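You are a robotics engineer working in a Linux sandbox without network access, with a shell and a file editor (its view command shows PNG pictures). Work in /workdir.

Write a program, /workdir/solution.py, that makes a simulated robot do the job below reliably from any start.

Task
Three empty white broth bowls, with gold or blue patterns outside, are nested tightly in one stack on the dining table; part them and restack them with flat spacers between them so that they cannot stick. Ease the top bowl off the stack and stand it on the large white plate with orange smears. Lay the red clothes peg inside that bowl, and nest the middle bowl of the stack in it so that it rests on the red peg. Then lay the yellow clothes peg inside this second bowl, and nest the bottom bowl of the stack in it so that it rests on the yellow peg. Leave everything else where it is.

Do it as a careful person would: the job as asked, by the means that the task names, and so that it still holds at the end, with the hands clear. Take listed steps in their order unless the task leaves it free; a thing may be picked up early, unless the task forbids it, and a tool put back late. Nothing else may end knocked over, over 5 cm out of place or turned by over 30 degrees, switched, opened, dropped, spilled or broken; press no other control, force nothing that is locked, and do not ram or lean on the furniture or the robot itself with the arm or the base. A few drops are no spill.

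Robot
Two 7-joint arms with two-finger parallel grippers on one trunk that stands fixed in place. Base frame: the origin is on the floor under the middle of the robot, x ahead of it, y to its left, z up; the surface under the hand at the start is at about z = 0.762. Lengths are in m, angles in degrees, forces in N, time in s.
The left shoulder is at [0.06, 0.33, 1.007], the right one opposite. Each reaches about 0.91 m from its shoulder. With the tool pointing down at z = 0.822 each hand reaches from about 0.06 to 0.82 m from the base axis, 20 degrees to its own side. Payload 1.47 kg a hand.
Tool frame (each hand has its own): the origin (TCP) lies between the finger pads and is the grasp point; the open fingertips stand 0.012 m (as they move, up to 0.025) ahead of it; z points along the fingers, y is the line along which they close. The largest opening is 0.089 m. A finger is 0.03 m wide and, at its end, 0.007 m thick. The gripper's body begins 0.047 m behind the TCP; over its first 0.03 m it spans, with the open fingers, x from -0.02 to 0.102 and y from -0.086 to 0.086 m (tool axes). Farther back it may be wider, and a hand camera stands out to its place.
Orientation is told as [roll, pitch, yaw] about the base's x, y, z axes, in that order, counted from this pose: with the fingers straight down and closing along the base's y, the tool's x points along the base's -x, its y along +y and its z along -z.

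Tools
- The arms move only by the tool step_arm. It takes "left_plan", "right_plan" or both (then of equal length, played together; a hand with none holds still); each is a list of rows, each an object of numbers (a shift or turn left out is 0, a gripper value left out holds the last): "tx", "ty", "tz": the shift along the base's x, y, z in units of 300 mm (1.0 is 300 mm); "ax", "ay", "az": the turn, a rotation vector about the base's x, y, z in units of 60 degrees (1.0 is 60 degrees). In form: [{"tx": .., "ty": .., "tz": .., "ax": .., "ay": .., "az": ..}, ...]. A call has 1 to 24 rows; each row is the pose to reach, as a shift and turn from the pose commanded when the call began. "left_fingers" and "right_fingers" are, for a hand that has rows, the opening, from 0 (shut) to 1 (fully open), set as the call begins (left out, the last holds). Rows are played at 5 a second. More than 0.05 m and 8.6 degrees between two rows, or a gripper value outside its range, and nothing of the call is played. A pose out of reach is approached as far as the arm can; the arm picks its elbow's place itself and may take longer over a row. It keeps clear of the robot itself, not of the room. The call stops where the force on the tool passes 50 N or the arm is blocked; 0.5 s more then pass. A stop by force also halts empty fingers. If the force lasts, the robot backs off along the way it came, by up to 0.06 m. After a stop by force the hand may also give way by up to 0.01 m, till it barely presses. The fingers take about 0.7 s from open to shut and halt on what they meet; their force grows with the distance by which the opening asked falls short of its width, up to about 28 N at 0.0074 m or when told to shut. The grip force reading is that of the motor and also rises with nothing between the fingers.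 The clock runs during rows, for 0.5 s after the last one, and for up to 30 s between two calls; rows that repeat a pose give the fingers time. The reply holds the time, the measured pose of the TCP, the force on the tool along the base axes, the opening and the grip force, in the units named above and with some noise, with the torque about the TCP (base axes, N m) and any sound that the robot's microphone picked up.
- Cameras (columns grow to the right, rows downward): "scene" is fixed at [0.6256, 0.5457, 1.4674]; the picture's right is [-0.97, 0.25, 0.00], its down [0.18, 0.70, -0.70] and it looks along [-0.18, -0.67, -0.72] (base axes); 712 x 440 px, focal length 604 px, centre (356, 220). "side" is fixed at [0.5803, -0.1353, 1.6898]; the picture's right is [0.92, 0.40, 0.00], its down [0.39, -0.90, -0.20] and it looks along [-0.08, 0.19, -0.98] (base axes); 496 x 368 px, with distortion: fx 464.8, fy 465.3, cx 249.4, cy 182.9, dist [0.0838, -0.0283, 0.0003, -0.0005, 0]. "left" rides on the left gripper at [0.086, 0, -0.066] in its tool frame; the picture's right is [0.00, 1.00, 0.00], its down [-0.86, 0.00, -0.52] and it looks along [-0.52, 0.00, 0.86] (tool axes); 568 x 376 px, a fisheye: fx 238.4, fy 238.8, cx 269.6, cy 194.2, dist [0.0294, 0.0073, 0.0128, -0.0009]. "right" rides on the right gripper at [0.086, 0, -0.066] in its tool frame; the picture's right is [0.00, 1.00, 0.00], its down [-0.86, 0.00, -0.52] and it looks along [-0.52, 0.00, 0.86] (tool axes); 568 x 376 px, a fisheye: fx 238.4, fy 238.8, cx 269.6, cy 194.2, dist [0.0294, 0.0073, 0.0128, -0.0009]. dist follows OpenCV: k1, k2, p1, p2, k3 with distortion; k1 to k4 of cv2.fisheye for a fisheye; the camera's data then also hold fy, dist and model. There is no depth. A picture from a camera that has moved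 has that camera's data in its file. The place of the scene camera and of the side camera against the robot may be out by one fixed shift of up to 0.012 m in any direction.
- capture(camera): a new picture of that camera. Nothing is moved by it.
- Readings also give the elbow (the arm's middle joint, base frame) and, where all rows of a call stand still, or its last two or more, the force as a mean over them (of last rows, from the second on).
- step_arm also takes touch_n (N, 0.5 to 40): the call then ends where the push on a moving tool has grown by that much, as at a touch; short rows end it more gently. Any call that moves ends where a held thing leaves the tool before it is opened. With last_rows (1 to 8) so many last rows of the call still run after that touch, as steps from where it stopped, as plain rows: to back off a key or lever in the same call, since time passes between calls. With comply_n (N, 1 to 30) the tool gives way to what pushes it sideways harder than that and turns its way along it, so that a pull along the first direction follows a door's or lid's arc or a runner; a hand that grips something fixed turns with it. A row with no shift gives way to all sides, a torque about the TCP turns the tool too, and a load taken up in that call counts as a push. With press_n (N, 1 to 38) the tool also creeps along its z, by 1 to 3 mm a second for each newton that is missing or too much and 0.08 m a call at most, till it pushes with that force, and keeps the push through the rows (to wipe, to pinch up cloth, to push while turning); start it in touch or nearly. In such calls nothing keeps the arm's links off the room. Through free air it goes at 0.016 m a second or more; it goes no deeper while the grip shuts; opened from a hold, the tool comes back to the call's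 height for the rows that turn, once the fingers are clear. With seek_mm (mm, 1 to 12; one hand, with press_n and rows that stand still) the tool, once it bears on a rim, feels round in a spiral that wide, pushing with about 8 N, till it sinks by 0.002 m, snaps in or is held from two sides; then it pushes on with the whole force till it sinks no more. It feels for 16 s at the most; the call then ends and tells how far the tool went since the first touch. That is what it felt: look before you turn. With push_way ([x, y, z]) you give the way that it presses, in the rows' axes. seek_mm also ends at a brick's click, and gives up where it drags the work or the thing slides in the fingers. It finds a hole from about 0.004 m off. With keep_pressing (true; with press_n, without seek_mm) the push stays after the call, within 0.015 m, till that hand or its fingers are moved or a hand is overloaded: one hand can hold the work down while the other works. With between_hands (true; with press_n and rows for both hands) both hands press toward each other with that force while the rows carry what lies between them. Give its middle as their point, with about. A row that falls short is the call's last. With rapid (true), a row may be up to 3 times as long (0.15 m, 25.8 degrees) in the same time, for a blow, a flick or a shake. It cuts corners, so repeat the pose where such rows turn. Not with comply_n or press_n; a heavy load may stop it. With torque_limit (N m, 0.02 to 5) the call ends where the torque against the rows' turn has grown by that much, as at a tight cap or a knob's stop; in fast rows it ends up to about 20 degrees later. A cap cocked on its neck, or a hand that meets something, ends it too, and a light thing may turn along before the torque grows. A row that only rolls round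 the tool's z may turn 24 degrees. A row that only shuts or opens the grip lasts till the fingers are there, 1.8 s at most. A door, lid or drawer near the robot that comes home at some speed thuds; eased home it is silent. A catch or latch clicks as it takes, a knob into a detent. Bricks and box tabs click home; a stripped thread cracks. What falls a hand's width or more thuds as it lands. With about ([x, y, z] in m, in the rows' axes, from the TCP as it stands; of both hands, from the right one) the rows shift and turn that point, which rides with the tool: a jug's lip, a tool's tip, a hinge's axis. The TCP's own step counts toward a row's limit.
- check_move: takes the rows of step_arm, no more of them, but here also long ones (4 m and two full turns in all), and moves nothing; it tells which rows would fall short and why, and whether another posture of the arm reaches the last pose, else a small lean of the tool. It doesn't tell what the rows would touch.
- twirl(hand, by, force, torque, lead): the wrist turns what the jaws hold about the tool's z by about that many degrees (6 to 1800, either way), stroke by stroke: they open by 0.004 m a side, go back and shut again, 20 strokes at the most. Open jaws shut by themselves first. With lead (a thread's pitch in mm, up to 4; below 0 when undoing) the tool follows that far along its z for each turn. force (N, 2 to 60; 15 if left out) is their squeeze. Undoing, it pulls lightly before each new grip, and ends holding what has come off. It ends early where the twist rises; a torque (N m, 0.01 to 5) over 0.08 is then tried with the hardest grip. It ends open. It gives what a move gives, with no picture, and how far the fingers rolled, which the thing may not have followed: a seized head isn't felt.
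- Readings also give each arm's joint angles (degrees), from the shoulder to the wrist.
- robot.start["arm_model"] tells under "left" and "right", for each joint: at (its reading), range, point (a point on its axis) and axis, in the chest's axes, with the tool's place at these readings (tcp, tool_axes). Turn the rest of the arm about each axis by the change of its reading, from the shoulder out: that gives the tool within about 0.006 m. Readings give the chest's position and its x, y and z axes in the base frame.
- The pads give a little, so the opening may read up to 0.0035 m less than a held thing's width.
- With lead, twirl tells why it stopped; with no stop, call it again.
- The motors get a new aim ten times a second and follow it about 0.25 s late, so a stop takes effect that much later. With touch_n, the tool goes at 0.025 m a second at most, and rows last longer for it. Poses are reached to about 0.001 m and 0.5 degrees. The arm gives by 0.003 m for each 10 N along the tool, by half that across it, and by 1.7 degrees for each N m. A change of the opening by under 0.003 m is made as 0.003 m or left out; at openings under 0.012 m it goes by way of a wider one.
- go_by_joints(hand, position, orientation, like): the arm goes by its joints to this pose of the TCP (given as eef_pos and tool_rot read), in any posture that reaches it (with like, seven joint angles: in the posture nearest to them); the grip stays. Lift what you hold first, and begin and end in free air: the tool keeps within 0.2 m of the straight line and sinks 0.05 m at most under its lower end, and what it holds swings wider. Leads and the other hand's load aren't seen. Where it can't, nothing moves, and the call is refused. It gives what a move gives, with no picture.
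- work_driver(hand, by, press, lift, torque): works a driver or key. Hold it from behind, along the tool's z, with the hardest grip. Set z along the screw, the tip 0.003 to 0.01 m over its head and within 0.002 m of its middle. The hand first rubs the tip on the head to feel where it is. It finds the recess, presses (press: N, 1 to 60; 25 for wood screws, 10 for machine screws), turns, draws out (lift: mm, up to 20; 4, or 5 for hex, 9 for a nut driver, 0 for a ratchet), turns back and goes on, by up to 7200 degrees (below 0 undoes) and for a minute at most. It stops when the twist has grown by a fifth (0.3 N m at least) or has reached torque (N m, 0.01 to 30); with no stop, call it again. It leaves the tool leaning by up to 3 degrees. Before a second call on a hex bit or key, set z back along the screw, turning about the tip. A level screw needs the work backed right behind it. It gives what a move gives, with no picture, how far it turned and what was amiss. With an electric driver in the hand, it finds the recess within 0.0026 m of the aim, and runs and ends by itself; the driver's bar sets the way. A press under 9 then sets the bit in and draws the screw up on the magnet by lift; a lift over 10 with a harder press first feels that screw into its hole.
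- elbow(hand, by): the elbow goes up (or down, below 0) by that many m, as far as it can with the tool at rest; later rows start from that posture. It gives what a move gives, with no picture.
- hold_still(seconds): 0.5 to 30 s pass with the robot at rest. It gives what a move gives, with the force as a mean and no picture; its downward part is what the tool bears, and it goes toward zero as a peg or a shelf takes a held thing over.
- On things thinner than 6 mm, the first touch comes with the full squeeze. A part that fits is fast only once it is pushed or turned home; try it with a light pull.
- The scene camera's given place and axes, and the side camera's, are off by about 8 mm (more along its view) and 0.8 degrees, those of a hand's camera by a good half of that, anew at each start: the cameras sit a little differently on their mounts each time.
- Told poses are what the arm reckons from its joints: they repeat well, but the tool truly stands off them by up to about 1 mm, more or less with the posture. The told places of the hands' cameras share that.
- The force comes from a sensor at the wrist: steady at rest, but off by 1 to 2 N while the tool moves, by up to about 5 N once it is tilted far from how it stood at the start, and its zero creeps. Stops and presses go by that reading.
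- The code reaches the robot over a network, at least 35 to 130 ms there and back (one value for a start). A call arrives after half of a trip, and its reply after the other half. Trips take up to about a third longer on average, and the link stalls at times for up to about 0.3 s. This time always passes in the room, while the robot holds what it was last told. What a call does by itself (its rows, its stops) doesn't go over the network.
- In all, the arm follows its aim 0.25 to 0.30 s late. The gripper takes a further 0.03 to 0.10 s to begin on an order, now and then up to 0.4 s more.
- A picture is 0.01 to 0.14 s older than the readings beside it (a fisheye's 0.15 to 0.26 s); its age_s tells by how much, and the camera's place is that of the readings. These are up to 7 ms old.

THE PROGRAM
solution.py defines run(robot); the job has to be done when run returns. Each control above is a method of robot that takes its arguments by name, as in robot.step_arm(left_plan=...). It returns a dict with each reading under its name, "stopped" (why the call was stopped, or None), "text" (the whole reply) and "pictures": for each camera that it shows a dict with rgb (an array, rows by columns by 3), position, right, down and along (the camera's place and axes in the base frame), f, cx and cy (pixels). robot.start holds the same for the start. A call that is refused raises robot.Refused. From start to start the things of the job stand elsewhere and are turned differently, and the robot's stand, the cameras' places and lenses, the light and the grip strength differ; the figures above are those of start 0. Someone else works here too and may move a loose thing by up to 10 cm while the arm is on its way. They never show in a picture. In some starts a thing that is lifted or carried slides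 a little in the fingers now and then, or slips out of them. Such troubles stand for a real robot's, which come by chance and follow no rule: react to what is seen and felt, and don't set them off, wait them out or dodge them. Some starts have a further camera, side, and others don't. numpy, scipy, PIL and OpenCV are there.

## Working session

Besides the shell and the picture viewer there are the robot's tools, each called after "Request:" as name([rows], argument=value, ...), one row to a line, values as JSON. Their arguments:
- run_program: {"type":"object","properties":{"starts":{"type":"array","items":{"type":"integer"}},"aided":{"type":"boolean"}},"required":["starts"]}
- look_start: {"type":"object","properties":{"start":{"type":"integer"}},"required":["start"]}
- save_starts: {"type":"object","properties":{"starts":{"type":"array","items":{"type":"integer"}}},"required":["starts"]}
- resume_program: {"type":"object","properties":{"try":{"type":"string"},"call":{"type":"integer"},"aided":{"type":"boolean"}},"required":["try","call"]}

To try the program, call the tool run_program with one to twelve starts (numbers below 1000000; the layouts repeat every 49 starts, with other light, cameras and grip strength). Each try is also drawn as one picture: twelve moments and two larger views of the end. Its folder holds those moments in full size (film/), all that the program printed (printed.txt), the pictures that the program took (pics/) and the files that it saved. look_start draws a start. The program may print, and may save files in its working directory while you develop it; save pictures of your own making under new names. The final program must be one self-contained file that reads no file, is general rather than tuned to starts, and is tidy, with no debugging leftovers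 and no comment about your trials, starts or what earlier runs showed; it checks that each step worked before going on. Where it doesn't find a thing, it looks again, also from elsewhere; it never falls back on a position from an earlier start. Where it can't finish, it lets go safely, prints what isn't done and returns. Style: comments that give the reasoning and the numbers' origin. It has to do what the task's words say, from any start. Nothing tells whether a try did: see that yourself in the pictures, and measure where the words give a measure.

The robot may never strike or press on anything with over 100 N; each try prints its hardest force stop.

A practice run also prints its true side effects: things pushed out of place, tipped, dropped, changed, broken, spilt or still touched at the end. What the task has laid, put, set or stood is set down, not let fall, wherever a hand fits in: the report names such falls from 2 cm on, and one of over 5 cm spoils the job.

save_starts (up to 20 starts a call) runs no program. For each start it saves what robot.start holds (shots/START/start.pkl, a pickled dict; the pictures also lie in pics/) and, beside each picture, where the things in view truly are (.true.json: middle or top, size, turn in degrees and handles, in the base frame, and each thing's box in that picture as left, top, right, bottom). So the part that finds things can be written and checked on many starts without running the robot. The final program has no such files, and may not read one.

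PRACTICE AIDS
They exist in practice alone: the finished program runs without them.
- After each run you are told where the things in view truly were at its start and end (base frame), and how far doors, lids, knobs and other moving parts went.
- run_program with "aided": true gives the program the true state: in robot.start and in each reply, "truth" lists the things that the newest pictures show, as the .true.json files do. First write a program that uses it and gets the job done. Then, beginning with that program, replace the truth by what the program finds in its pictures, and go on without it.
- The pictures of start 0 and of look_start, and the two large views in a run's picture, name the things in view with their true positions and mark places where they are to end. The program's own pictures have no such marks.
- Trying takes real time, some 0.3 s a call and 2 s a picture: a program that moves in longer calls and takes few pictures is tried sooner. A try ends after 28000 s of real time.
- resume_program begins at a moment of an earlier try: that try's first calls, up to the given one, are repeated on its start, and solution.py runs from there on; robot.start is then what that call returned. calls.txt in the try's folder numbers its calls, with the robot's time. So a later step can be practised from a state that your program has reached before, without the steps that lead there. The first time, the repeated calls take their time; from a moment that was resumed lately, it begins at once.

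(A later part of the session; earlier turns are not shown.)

```bash
cd /workdir && ls && wc -l src/*.py && cat src/a_head.py && cat src/f_job.py
```

```text
dev
pics
runs
shots
solution.py
src
src_v1
src_v2
src_v3
src_v4
start0
   169 src/a_head.py
   236 src/b_geom.py
   472 src/c_vision.py
   427 src/d_plan.py
   149 src/e_drive.py
   422 src/f_job.py
  1875 total
"""Part three nested bowls and restack them on the plate with a clothes peg between each pair.

Everything is found with the two hand cameras. Each grasp is picked from many
candidates by reach and by clearance from what stands round it, and each step
is checked by sight, grip width and wrist force before the next one begins.
Lengths are in m and forces in N; angles are in radians unless marked.
"""
import heapq
from collections import namedtuple
from contextlib import suppress
from dataclasses import dataclass, field, replace
from functools import lru_cache

import cv2
import numpy as np
from scipy.ndimage import distance_transform_edt, gaussian_filter, map_coordinates
from scipy.optimize import least_squares
from scipy.spatial.transform import Rotation

HANDS = ("left", "right")
UP = np.array([0.0, 0.0, 1.0])
DOWNWARD = np.diag([-1.0, 1.0, -1.0])   # tool axes at roll = pitch = yaw = 0
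TABLE = 0.762                           # height of the table top, as given

# Sizes of the things.
BOWL_R, BOWL_H = 0.080, 0.073
BOWL_FLOOR = 0.008                      # inner floor above the foot
BOWL_WALL = ((0.0, 0.004), (0.031, 0.004), (0.042, 0.011), (0.051, 0.020), (0.062, 0.034),
             (0.071, 0.051), (0.0765, 0.069))   # (radius, height) of the wall's middle
BOWL_THICK = 0.008                      # as the fingers read it at a rib; the flats between the ribs read 0.003
RIBS = np.radians(36)                   # the wall has ten sides; bowls nest deepest rib in rib
BOWL_WEIGHT = 2.75
NESTED = 0.011                          # rim to rim, bowl in bowl
SPACED = 0.022                          # rim to rim with a peg between
LEVEL, ASKEW = np.radians([3, 8])       # tilts: what a fit can't tell from level, and what is no longer seated
OVERLAP = 0.12                          # of two bowls whose middles are nearer, one lies on the other
PLATE_R, PLATE_H, PLATE_FLOOR = 0.100, 0.019, 0.004
MUG_R, MUG_FOOT, MUG_H = 0.043, 0.036, 0.105
MUG_HANDLE = 0.080                      # the handle's reach from the mug's axis
PEG_L, PEG_W, PEG_H = 0.072, 0.014, 0.009
LOW_H = 0.022                           # saucer, platter rim, spoon and remote control

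# The gripper.
JAW_MAX = 0.089
FINGER_HALF, FINGER_THICK = 0.015, 0.0075

# The part of the base frame that is searched and mapped, in square cells.
AREA_X, AREA_Y, CELL = (0.20, 1.04), (-0.50, 0.56), 0.002
FAR = 0.07                              # more than the largest sphere of the arm plus an ample clearance


class Trouble(Exception):
    """A step can't be done, or didn't work."""


def unit(v):
    v = np.asarray(v, float)
    return v / np.maximum(np.linalg.norm(v, axis=-1, keepdims=True), 1e-12)


def level(angle):
    """The horizontal unit vector with that heading."""
    angle = np.asarray(angle, float)
    return np.stack([np.cos(angle), np.sin(angle), np.zeros_like(angle)], -1)


def wrapped(angle, period=2 * np.pi):
    return (angle + period / 2) % period - period / 2


def turn(vector):
    return Rotation.from_rotvec(vector).as_matrix()


def turn_between(start, end):
    """The rotation vector, in base axes, that takes the axes `start` to the axes `end`."""
    return Rotation.from_matrix(end @ np.swapaxes(start, -1, -2)).as_rotvec()


def swing(a, b):
    """The smallest rotation that takes the unit vector a to the unit vector b."""
    axis = np.cross(a, b)
    return turn(unit(axis) * np.arctan2(np.linalg.norm(axis), a @ b))


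def tool_axes(heading, lean=0.0, roll=0.0):
    """Tool axes with the camera on the `heading` side, the fingers leaning toward that side
    by `lean`, and rolled about the tool's x by `roll`."""
    angles = np.stack(np.broadcast_arrays(np.asarray(heading) + np.pi, lean, roll), -1)
    return Rotation.from_euler("ZYX", angles).as_matrix() @ DOWNWARD


def combinations(*values):
    return [g.ravel() for g in np.meshgrid(*values, indexing="ij")]


def gap(a, b):
    """Horizontal distance."""
    return np.linalg.norm(np.asarray(a)[..., :2] - np.asarray(b)[..., :2], axis=-1)


def line_gap(points, origin, heading, begin, end):
    """Horizontal distance from a stretch of the line through `origin` with that heading."""
    along = np.clip((points - origin) @ level(heading), begin, end)
    return gap(points, origin + along[..., None] * level(heading))


def area_points(z, step=CELL, margin=0.0):
    x, y = np.meshgrid(*(np.arange(low - margin, high + margin, step) for low, high in (AREA_X, AREA_Y)), indexing="ij")
    return np.stack([x, y, np.full_like(x, z)], -1)


def area_value(grid, points):
    i = np.rint((points[..., 0] - AREA_X[0]) / CELL).astype(int)
    j = np.rint((points[..., 1] - AREA_Y[0]) / CELL).astype(int)
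    return grid[np.clip(i, 0, grid.shape[0] - 1), np.clip(j, 0, grid.shape[1] - 1)]


@dataclass(eq=False)
class Ring:
    """The rim of a bowl, of the plate or of the mug."""
    centre: np.ndarray
    axis: np.ndarray = field(default_factory=UP.copy)

    @property
    def tilt(self):
        return np.arccos(np.clip(self.axis[2], -1, 1))

    @property
    def askew(self):
        return self.tilt > ASKEW

    def outward(self, angle):
        return level(angle) @ swing(UP, self.axis).T

    def raised(self, height):
        return Ring(self.centre + height * self.axis, self.axis)

    def lifted(self):
        """The rim made level 0.02 over its highest point. A bowl is nearly a half sphere about its
        rim's middle, so it turns there without pushing on what it lies in."""
        return Ring(self.centre + (0.02 + BOWL_R * np.sin(self.tilt)) * UP)

    def tipped(self, angle, tilt):
        """A rim with this middle that is high on the side with that heading."""
        return Ring(self.centre, np.cos(tilt) * UP - np.sin(tilt) * level(angle))

    def rolled(self, load):
        """The rim of a bowl that has rolled toward another one, which has landed in it. That one's middle
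        goes along by the arc of 0.073 that this one rolls on, and by that of the 0.032 between their middles."""
        way = (load.centre - self.centre) * [1, 1, 0] / (BOWL_H + 0.032)
        return Ring(self.centre + BOWL_H * way, turn(np.cross(UP, way)) @ UP)

    def carried(self, start, end):
        """The rim after it has ridden with the tool from one pose to another."""
        rotation = end.axes @ start.axes.T
        return Ring(end.at + rotation @ (self.centre - start.at), rotation @ self.axis)


Peg = namedtuple("Peg", "centre heading")
Pose = namedtuple("Pose", "at axes")


def between(start, end, step):
    """Evenly spaced poses after `start` up to `end`; a row may turn by 8.6 degrees at most."""
    rotation = turn_between(start.axes, end.axes)
    count = max(np.linalg.norm(end.at - start.at) / step, np.linalg.norm(rotation) / np.radians(7), 1)
    return [Pose(start.at + share * (end.at - start.at), turn(share * rotation) @ start.axes)
            for share in np.linspace(0, 1, int(np.ceil(count)) + 1)[1:]]


# ---------------------------------------------------------------- the job

PEGS = ("red", "yellow")
STEPS = ("stand the top bowl on the plate", "lay the red peg in the first bowl",
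         "nest the middle bowl on the red peg", "lay the yellow peg in the second bowl",
         "nest the bottom bowl on the yellow peg")
ROUNDS = 40                             # looks at the table: five steps, a few slides of a peg, and mishaps
PATIENCE = 8                            # mishaps in a row after which the job is given up


def other_hand(hand):
    return HANDS[hand == HANDS[0]]


def kind_of(rim):
    return TIPPED if rim.askew else BOWL


def nested_count(rim):
    """How many bowls are nested on the table under a rim of that height."""
    return 1 + int(round((rim.centre[2] - TABLE - BOWL_H) / NESTED))


def stack_rim(centre, count):
    return Ring(np.r_[centre[:2], TABLE + BOWL_H + (count - 1) * NESTED])


def seat_on(plate, under):
    """Where the next bowl's rim belongs: over the plate, or over the rim of the bowl with the peg."""
    return Ring(under.centre + SPACED * UP if under else plate.centre + (PLATE_FLOOR + BOWL_H - PLATE_H) * UP)


def is_seated(rim, plate, under):
    """Without the peg a rim would be 0.011 lower; a peg on its narrow side lifts it by 0.005 more."""
    off = rim.centre - seat_on(plate, under).centre
    if under:
        return np.hypot(*off[:2]) < 0.012 and -0.0055 < off[2] < 0.009 and not rim.askew
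    return np.hypot(*off[:2]) < 0.025 and abs(off[2]) < 0.005 and rim.tilt < np.radians(4)


class Job:
    """Works from what the table shows: each round looks at it afresh and does the step that is due,
    so a thing that was moved or has slipped is simply found and taken again."""

    def __init__(self, robot):
        self.driver = Driver(robot)
        self.eyes = Eyes(self.driver)
        self.pile = []                  # rims of the bowls that are seated on the plate, the lowest first
        self.stack = None               # top rim of the stack as it was last seen standing
        self.strangers = []             # other rims of a bowl's size that were there from the start
        self.rib = -np.pi / 2           # heading of a rib of the stack: a mere guess, till one is felt
        self.pile_rib = None
        self.set_down = False           # whether the bowl that was taken last was set on its seat, not dropped
        self.lays = dict.fromkeys(PEGS, 0)
        self.step = 0                   # index in STEPS of what is due
        self.way = ()                   # places along the bowls' way, near which one that slips comes to lie
        self.tried = []                 # grasps that were begun since the last step that worked
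        self.in_hand = None             # a pose of the hand with the rim that it then held

    def advance(self):
        """Look, from more viewpoints if something is missing, and do what is due. False when nothing is."""
        views = []
        for viewpoints in TOURS:
            views += self.eyes.tour(viewpoints)
            try:
                action = self.due(views, insist=viewpoints is not TOURS[-1])
                break
            except Trouble:
                if viewpoints is TOURS[-1]:
                    raise
        if action:
            action()
        self.tried.clear()
        return bool(action)

    def due(self, views, insist):
        scene = replace(find_scene(views, () if insist else self.way), tried=tuple(self.tried))
        if not scene.plate or not (self.stack or is_smeared(views, scene.plate)):
            raise Trouble("the plate isn't in sight")
        if insist and not scene.mug:
            raise Trouble("the mug, which the hands have to avoid, isn't in sight")
        if insist and any(rim.askew for rim in scene.bowls):
            raise Trouble("a bowl lies askew")
        bowl = self.sort_bowls(scene)
        count = len(self.pile)
        if count == 3:
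            self.step = len(STEPS)
            return None

        pegs = {colour: find_peg(views, scene, colour) for colour in PEGS[max(count - 1, 0):]}
        scene.low, scene.bare = map_table(views, scene, [peg for peg in pegs.values() if peg])
        top = self.pile[-1] if count else None
        if top and (top not in scene.bowls or gap(bowl.centre, top.centre) < OVERLAP):  # a slipped bowl lies on it
            scene.bowls = (*scene.without(top).bowls, top)
        elif top:
            colour, self.step = PEGS[count - 1], 2 * count - 1
            peg = pegs.pop(colour)
            if not peg:
                raise Trouble(f"the {colour} peg isn't in sight")
            # A peg is laid and seen to within 0.003 each; the limit grows, so that it isn't laid anew for ever.
            if gap(peg.centre, top.centre) > 0.006 + 0.002 * self.lays[colour]:
                for other in filter(None, pegs.values()):
                    scene = scene.with_peg(other)
                return lambda: self.move_peg(scene, colour, peg, top)
        self.step = 2 * count
        return lambda: self.move_bowl(scene, bowl, top)

    def sort_bowls(self, scene):
        """Bring the pile and the stack up to date with the rims that are seen; gives the next bowl's rim."""
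        if not self.stack:
            stacks = [rim for rim in scene.bowls if nested_count(rim) == 3]
            if not stacks:
                raise Trouble("the stack of three bowls isn't in sight")
            self.stack = min(stacks, key=lambda rim: gap(rim.centre, scene.plate.centre))
            self.strangers = [rim for rim in scene.bowls if rim is not self.stack]
        loose = [rim for rim in scene.bowls if all(gap(rim.centre, other.centre) > 0.02 for other in self.strangers)]

        # A rim over the plate hides the bowls under it, which are taken to be as they were.
        pile, over_plate = [], [rim for rim in loose if gap(rim.centre, scene.plate.centre) < OVERLAP]
        for rim in sorted(over_plate, key=lambda rim: rim.centre[2]):
            hidden = [old for old in self.pile if old.centre[2] < rim.centre[2] - 0.006]
            known = any(abs(rim.centre[2] - old.centre[2]) < 0.004 for old in self.pile)
            if (known and rim.tilt < (ASKEW if hidden else LEVEL) and gap(rim.centre, scene.plate.centre) < 0.045
                    or self.set_down and is_seated(rim, scene.plate, hidden[-1] if hidden else None)):
                pile = [*hidden, rim]
                loose.remove(rim)
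            pile = pile or hidden

        # A rim's height tells how many bowls there can be under it at most.
        left, bowl = 3 - len(pile), None
        if left:
            loose.sort(key=lambda rim: gap(rim.centre, self.stack.centre))
            if not loose or nested_count(loose[0]) + len(loose) <= left:
                raise Trouble("not all bowls are in sight")
            standing = (loose[0].tilt < LEVEL and nested_count(loose[0]) <= left
                        and gap(loose[0].centre, scene.plate.centre) > OVERLAP)

            # Of bowls that lie apart, the one that was on its way is farthest from where the stack stood.
            bowl = loose[0] if standing and nested_count(loose[0]) == left else loose[:left][-1]
            self.stack = loose[0] if standing else self.stack
        self.pile = pile
        return bowl

    def hover(self, plan):
        """Bring the hand over the planned grasp, with the planned opening."""
        self.tried.append(Pose(plan.at, plan.axes))
        self.driver.jump(plan.hand, hovering(plan.at), plan.axes, plan.joints)
        self.driver.jaws(plan.hand, plan.width)

    # ------------------------------------------------------------ bowls

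    def move_bowl(self, scene, rim, under):
        """Take the bowl to its seat. One that lies askew on that seat may have knocked the peg aside,
        so it goes back where it came from, and the next look shows how the peg lies."""
        standing, below = rim is self.stack, 2 - len(self.pile)
        home, rest = stack_rim(self.stack.centre, below + 1), stack_rim(self.stack.centre, below) if below else None
        rim, scene = home if standing else rim, scene.without(rim, self.stack)
        scene.bowls += (rest,) * bool(rest)
        back = under and gap(rim.centre, under.centre) < OVERLAP and not is_seated(rim, scene.plate, under)
        seat, rib = (home, self.rib) if back else (seat_on(scene.plate, under), self.pile_rib if under else self.rib)

        plan = Planner(self.driver.arms, scene).bowl_grasp(rim, seat, (self.rib, rib))
        if not plan:
            raise Trouble("no hand can take the bowl and set it down")
        self.set_down, self.way = False, np.linspace(home.centre, scene.plate.centre, 3)
        felt = self.take_bowl(scene.around(rim), plan, rim)
        self.rib = felt if standing else self.rib
        self.pile_rib = self.pile_rib if under else felt
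        try:
            if not back:
                self.set_bowl(plan.hand, scene, seat, self.pile_rib, under)
                self.set_down = True
        finally:
            if not self.set_down and self.holds(plan.hand):     # both hands have to be free to look
                self.set_bowl(plan.hand, scene, home, self.rib, rest, strict=False)

    def holds(self, hand):
        return 0.002 < self.driver.width(hand) < PEG_W + 0.004

    def check_bowl(self, hand, rim):
        """Make sure that a bowl is still there: close up or, where that shows white on white, from the other hand."""
        for name, least in ((hand, 0.42), (other_hand(hand), SURE)):
            seen, support, sight = fit_ring([self.eyes.view(name)], kind_of(rim), rim, (6, 4, 2), **STANDING)
            if support > least and sight > 0.3 and gap(seen.centre, rim.centre) < 0.007:
                return
        raise Trouble("the bowl is no longer where it was seen")

    def take_bowl(self, scene, plan, rim):
        """Pinch the rim and ease the bowl up. Gives the heading of the rib that is pinched."""
        driver, hand, nest = self.driver, plan.hand, scene.nest_of(rim)
        self.hover(plan)
        for at in (plan.at - (plan.hold[2] + 0.025) * plan.axes[:, 2], plan.at):
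            driver.creep(hand, at)
            self.check_bowl(hand, rim)
        rim, (angle, flip, depth), empty = self.pinch_rib(scene.without(nest), plan, rim)
        self.lift_bowl(hand, rim, empty)

        # A nested bowl offers only its very edge. Set back tipped, it stays so, and can be taken by its wall.
        if nest and depth < 2 * SHALLOW:
            tipped = rim.tipped(angle, tipping(DEEP, scene.room_under(rim)))
            at, axes = rim_poses(tipped, angle, flip, depth)
            driver.glide(hand, at + 0.014 * UP, axes, step=0.005)
            high = driver.touch_down(hand, at[2], BOWL_WEIGHT + 0.3)
            if np.isfinite(high):
                rim, depth = Ring(tipped.centre + max(high, 0) * UP, tipped.axis), DEEP
                driver.jaws(hand, plan.width)
                driver.creep(hand, *rim_poses(rim, angle, flip, depth))
                driver.jaws(hand, 0)
                self.lift_bowl(hand, rim, empty)
        if rim.askew:
            driver.glide(hand, *rim_poses(rim.lifted(), angle, flip, depth), step=0.005)
        return angle

    def pinch_rib(self, scene, plan, rim):
        """On a flat of the wall the bowl would sag and slip, so feel for a rib. Shutting beside one pushes
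        the hand toward it; shutting on the next bowl as well pulls the hand down.
        Gives the rim as it now stands, the hold, and the force that the empty hand read."""
        driver, hand, (angle, flip, depth) = self.driver, plan.hand, plan.hold
        for tries_left in range(4, -1, -1):
            driver.rest()
            empty = driver.force(hand)
            driver.jaws(hand, 0)
            push, width = driver.force(hand) - empty, driver.width(hand)
            double = width > BOWL_THICK + 0.0017 or push[2] < -1.6 and nested_count(rim) > 1 and rim.tilt == 0
            if self.holds(hand) and not double and (width > BOWL_THICK - 0.0012 or tries_left < 2):
                return rim, (angle, flip, depth), empty
            missed = not self.holds(hand)
            driver.jaws(hand, plan.width)
            if missed or not tries_left:
                raise Trouble("the fingers didn't shut on one rim")
            seen, support, _ = fit_ring([self.eyes.view(hand)], kind_of(rim), rim, (12, 8, 5, 3, 2), **STANDING)
            rim = Ring(np.r_[seen.centre[:2], rim.centre[2]], rim.axis) if support > SURE else rim
            step = np.interp(width, [0.0033, 0.0067], [RIBS / 2, RIBS / 5]) * (not double)
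            step *= 1 if push @ rim.outward(angle + np.pi / 2) > 0 else -1
            angles, depth = angle + np.array([step, step - np.sign(step) * RIBS, 0]), depth - 0.0015 * double
            poses = rim_poses(rim, angles, flip, depth)
            costs = Planner(driver.arms, scene).rate(hand, *poses, plan.width, posture=driver.joints(hand))[0]
            best = np.argmin(costs + [0, 3, 6])
            angle = angles[best]
            driver.creep(hand, poses.at[best], poses.axes[best])

    def lift_bowl(self, hand, rim, empty):
        """Ease the pinched bowl out of its nest, and weigh what has come up."""
        driver = self.driver
        self.in_hand = driver.pose(hand), rim
        driver.shift(hand, 0.02 * UP, step=0.003)
        driver.rest()
        if not self.holds(hand):
            raise Trouble("the bowl slipped out of the fingers")
        if empty[2] - driver.force(hand)[2] > 1.4 * BOWL_WEIGHT:
            raise Trouble("the next bowl came up with it")

    def held_rim(self, hand, view=None):
        """Where the held bowl's rim is now; it may have slid in the fingers since it was last seen."""
        if not self.holds(hand):
            raise Trouble("the bowl slipped out of the fingers")
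        view = view or self.eyes.view(hand)
        pose, (then, rim) = self.driver.pose(hand), self.in_hand
        guess = rim.carried(then, pose)
        rim, support, _ = fit_ring([view], BOWL, guess, (8, 5, 3, 2), 0.005, 0.05)
        if support < 0.85:
            rough = rough_ring([view], guess, pose.at + 0.02 * pose.axes[:, 2], 0.004, 0.15)
            other, better, _ = fit_ring([view], BOWL, rough, (5, 3, 2), 0.005, 0.05)
            rim, support = (other, better) if better > support + 0.08 else (rim, support)
        rim = rim if support > SURE else guess
        self.in_hand = pose, rim
        return rim

    def set_bowl(self, hand, scene, seat, rib, under, strict=True):
        """Carry the held bowl over and set it down. If strict, let go only where it sits as it should."""
        driver = self.driver
        rim, pose, room = self.held_rim(hand), driver.pose(hand), scene.room_under(seat)
        plan = Planner(driver.arms, scene).bowl_drop(hand, driver.joints(hand), pose, rim, seat, rib)
        centres, radii = bowl_spheres(rim)
        self.carry(hand, scene, plan, ((centres - pose.at) @ pose.axes, radii), 0.015)

        view = self.eyes.view(hand)
        rim = self.held_rim(hand, view)
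        if strict:
            seat = self.check_seat(hand, scene, under, rim, view)
        for height in (0.025, 0.010):
            pose = driver.pose(hand)
            attitude = settling(rim, pose, room)
            at, axes = seat.centre + attitude @ (pose.at - rim.centre), attitude @ pose.axes
            driver.glide(hand, at + max(rim.centre[2] - seat.centre[2], height) * UP, axes, step=0.005)
            driver.creep(hand, at + height * UP, axes)
            if height > 0.02:
                rim = self.held_rim(hand)
        high = driver.touch_down(hand, at[2], BOWL_WEIGHT + 0.3)
        if not self.holds(hand):
            raise Trouble("the bowl slipped out of the fingers")
        if strict and not -0.0055 < high < 0.009:
            raise Trouble("the bowl didn't come to rest at the right height")
        driver.jaws(hand, RIM_OPENING)
        driver.shift(hand, -0.045 * axes[:, 2], step=0.01)

    def check_seat(self, hand, scene, under, held, view):
        """See from above, and from where the other hand waits, that the seat is still there."""
        views = [view, self.eyes.view(other_hand(hand))]
        for each in views:
            each.cover(scene.mug, scene.handle, (*scene.without(under).bowls, held))
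        kind, ring = (BOWL, under) if under else (PLATE, scene.plate)
        seen, support, sight = fit_ring(views, kind, ring, **STANDING)
        if sight > 0.25 and (support < 0.5 or gap(seen.centre, ring.centre) > 0.006):
            raise Trouble("the bowl's seat is no longer where it was seen")
        ring = seen if sight > 0.25 else ring
        return seat_on(ring, None) if not under else seat_on(None, ring)

    def carry(self, hand, scene, plan, load, step):
        """Lift the load and take it to above the planned pose."""
        driver = self.driver
        route = plan and Planner(driver.arms, scene).route(
            hand, driver.joints(hand), driver.pose(hand), Pose(plan.at, plan.axes), driver.width(hand), load, step)
        if not route:
            raise Trouble("there is no clear way for the load")
        for poses in (between(driver.pose(hand), route[0], step), route[1:]):
            driver.play(hand, poses)
            if not self.holds(hand):
                raise Trouble("the load slipped out of the fingers")
            driver.expect(hand, poses[-1].at, 0.006)

    # ------------------------------------------------------------ pegs

    def move_peg(self, scene, colour, peg, bowl):
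        """Bring the peg a stage nearer to lying in the bowl: slide it to where it can be pinched, set
        it aside where it can be pinched more upright, or lay it in."""
        planner = PegPlanner(self.driver.arms, scene, bowl)
        plan, lay = planner.move(peg)
        if not plan or plan.cost > EASY:
            drag = planner.drag(peg, plan.cost if plan else np.inf)
            if drag:
                return self.slide_peg(*drag)
        if not plan:
            raise Trouble("no hand can take the peg and lay it down")
        grip = self.take_peg(plan)
        line = plan.point + (np.linspace(-0.5, 0.5, 7) * PEG_L - plan.hold.ahead)[:, None] * level(plan.hold.heading)
        load = (line - grip.at) @ grip.axes, np.full(len(line), 0.008)
        try:
            self.lay_peg(scene, lay, load, colour, bowl if gap(lay.point, bowl.centre) < 0.01 else None)
        except Trouble:
            if self.holds(plan.hand):   # put it back, so that both hands are free to look
                self.lay_peg(scene, replace(plan, at=grip.at), load, colour, None)
            raise

    def feel_down(self, plan, height, deeper=0.005):
        """Bring the fingertips down on what is due at that height of the TCP. Gives the true height."""
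        driver, hand = self.driver, plan.hand
        self.hover(plan)
        driver.creep(hand, np.r_[plan.at[:2], height + 0.014])
        high = driver.touch_down(hand, height, 2)
        if not -deeper < high < 0.005:
            raise Trouble("the peg is no longer where it was seen")
        return height + high

    def slide_peg(self, plan, slide):
        self.feel_down(plan, plan.at[2])
        self.driver.shift(plan.hand, slide, step=0.005, press_n=3, push_way=[0, 0, -1])

    def take_peg(self, plan):
        """Feel for the surface beside the peg, then pinch it with the fingertips 0.001 over that.
        In a bowl the peg bridges the floor, which then lies deeper."""
        driver, hand = self.driver, plan.hand
        advance = (fingertip(PEG_W) - fingertip(plan.width)) * -plan.axes[2, 2]
        height = self.feel_down(plan, plan.at[2] - advance, deeper=0.009) + advance
        driver.glide(hand, np.r_[plan.at[:2], height + 0.001], plan.axes)
        driver.jaws(hand, 0)
        if not self.holds(hand):
            driver.jaws(hand, plan.width)
            raise Trouble("the fingers didn't shut on the peg")
        return driver.pose(hand)

    def lay_peg(self, scene, plan, load, colour, bowl):
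        """Carry the held peg over and lay it down, in the bowl if one is given."""
        driver, hand, at = self.driver, plan.hand, plan.at
        self.carry(hand, scene, plan, load, 0.025)
        if bowl:
            views = [self.eyes.view(hand), self.eyes.view(other_hand(hand))]
            seen, support, sight = fit_ring(views, BOWL, bowl, **STANDING)
            if sight > 0.4 and (support < 0.5 or gap(seen.centre, bowl.centre) > 0.007):
                raise Trouble("the bowl is no longer where it was seen")

            # Off the middle one end would ride up the floor, and the next bowl would lean on it.
            pose = driver.pose(hand)
            back, end = pose.at + load[0][[0, -1]] @ pose.axes.T
            along = unit(end - back)
            at = at - np.clip(peg_overhang(views[0], colour, end, along), -0.009, 0.009) * along * [1, 1, 0]
            self.lays[colour] += 1
        driver.creep(hand, at + 0.016 * UP, plan.axes)
        high = driver.touch_down(hand, at[2], 1.5)
        if not self.holds(hand):
            raise Trouble("the peg slipped out of the fingers")
        if bowl and not -0.007 < high < 0.016:
            raise Trouble("the peg didn't come to rest at the right height")
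        driver.jaws(hand, RELEASE)

    def let_go(self):
        """Lower whatever is still held till it rests on something, and open the fingers only then."""
        for hand in filter(self.holds, HANDS):
            self.driver.glide(hand, np.r_[self.driver.pose(hand).at[:2], TABLE], step=0.004, touch_n=4)
            self.driver.jaws(hand, RIM_OPENING)


def run(robot):
    job, mishaps = Job(robot), 0
    for _ in range(ROUNDS):
        try:
            if not job.advance():
                print("Done: the three bowls stand on the plate with a peg between each pair.")
                return
            mishaps = 0
        except (Trouble, robot.Refused) as trouble:
            print(f"While trying to {STEPS[job.step]}: {trouble}.")
            job.let_go()
            mishaps += 1
            if mishaps == PATIENCE:
                break
    print("Not done: " + "; ".join(STEPS[job.step:]) + ".")
    for hand in HANDS:
        with suppress(Trouble, robot.Refused):
            job.eyes.withdraw(hand)
```

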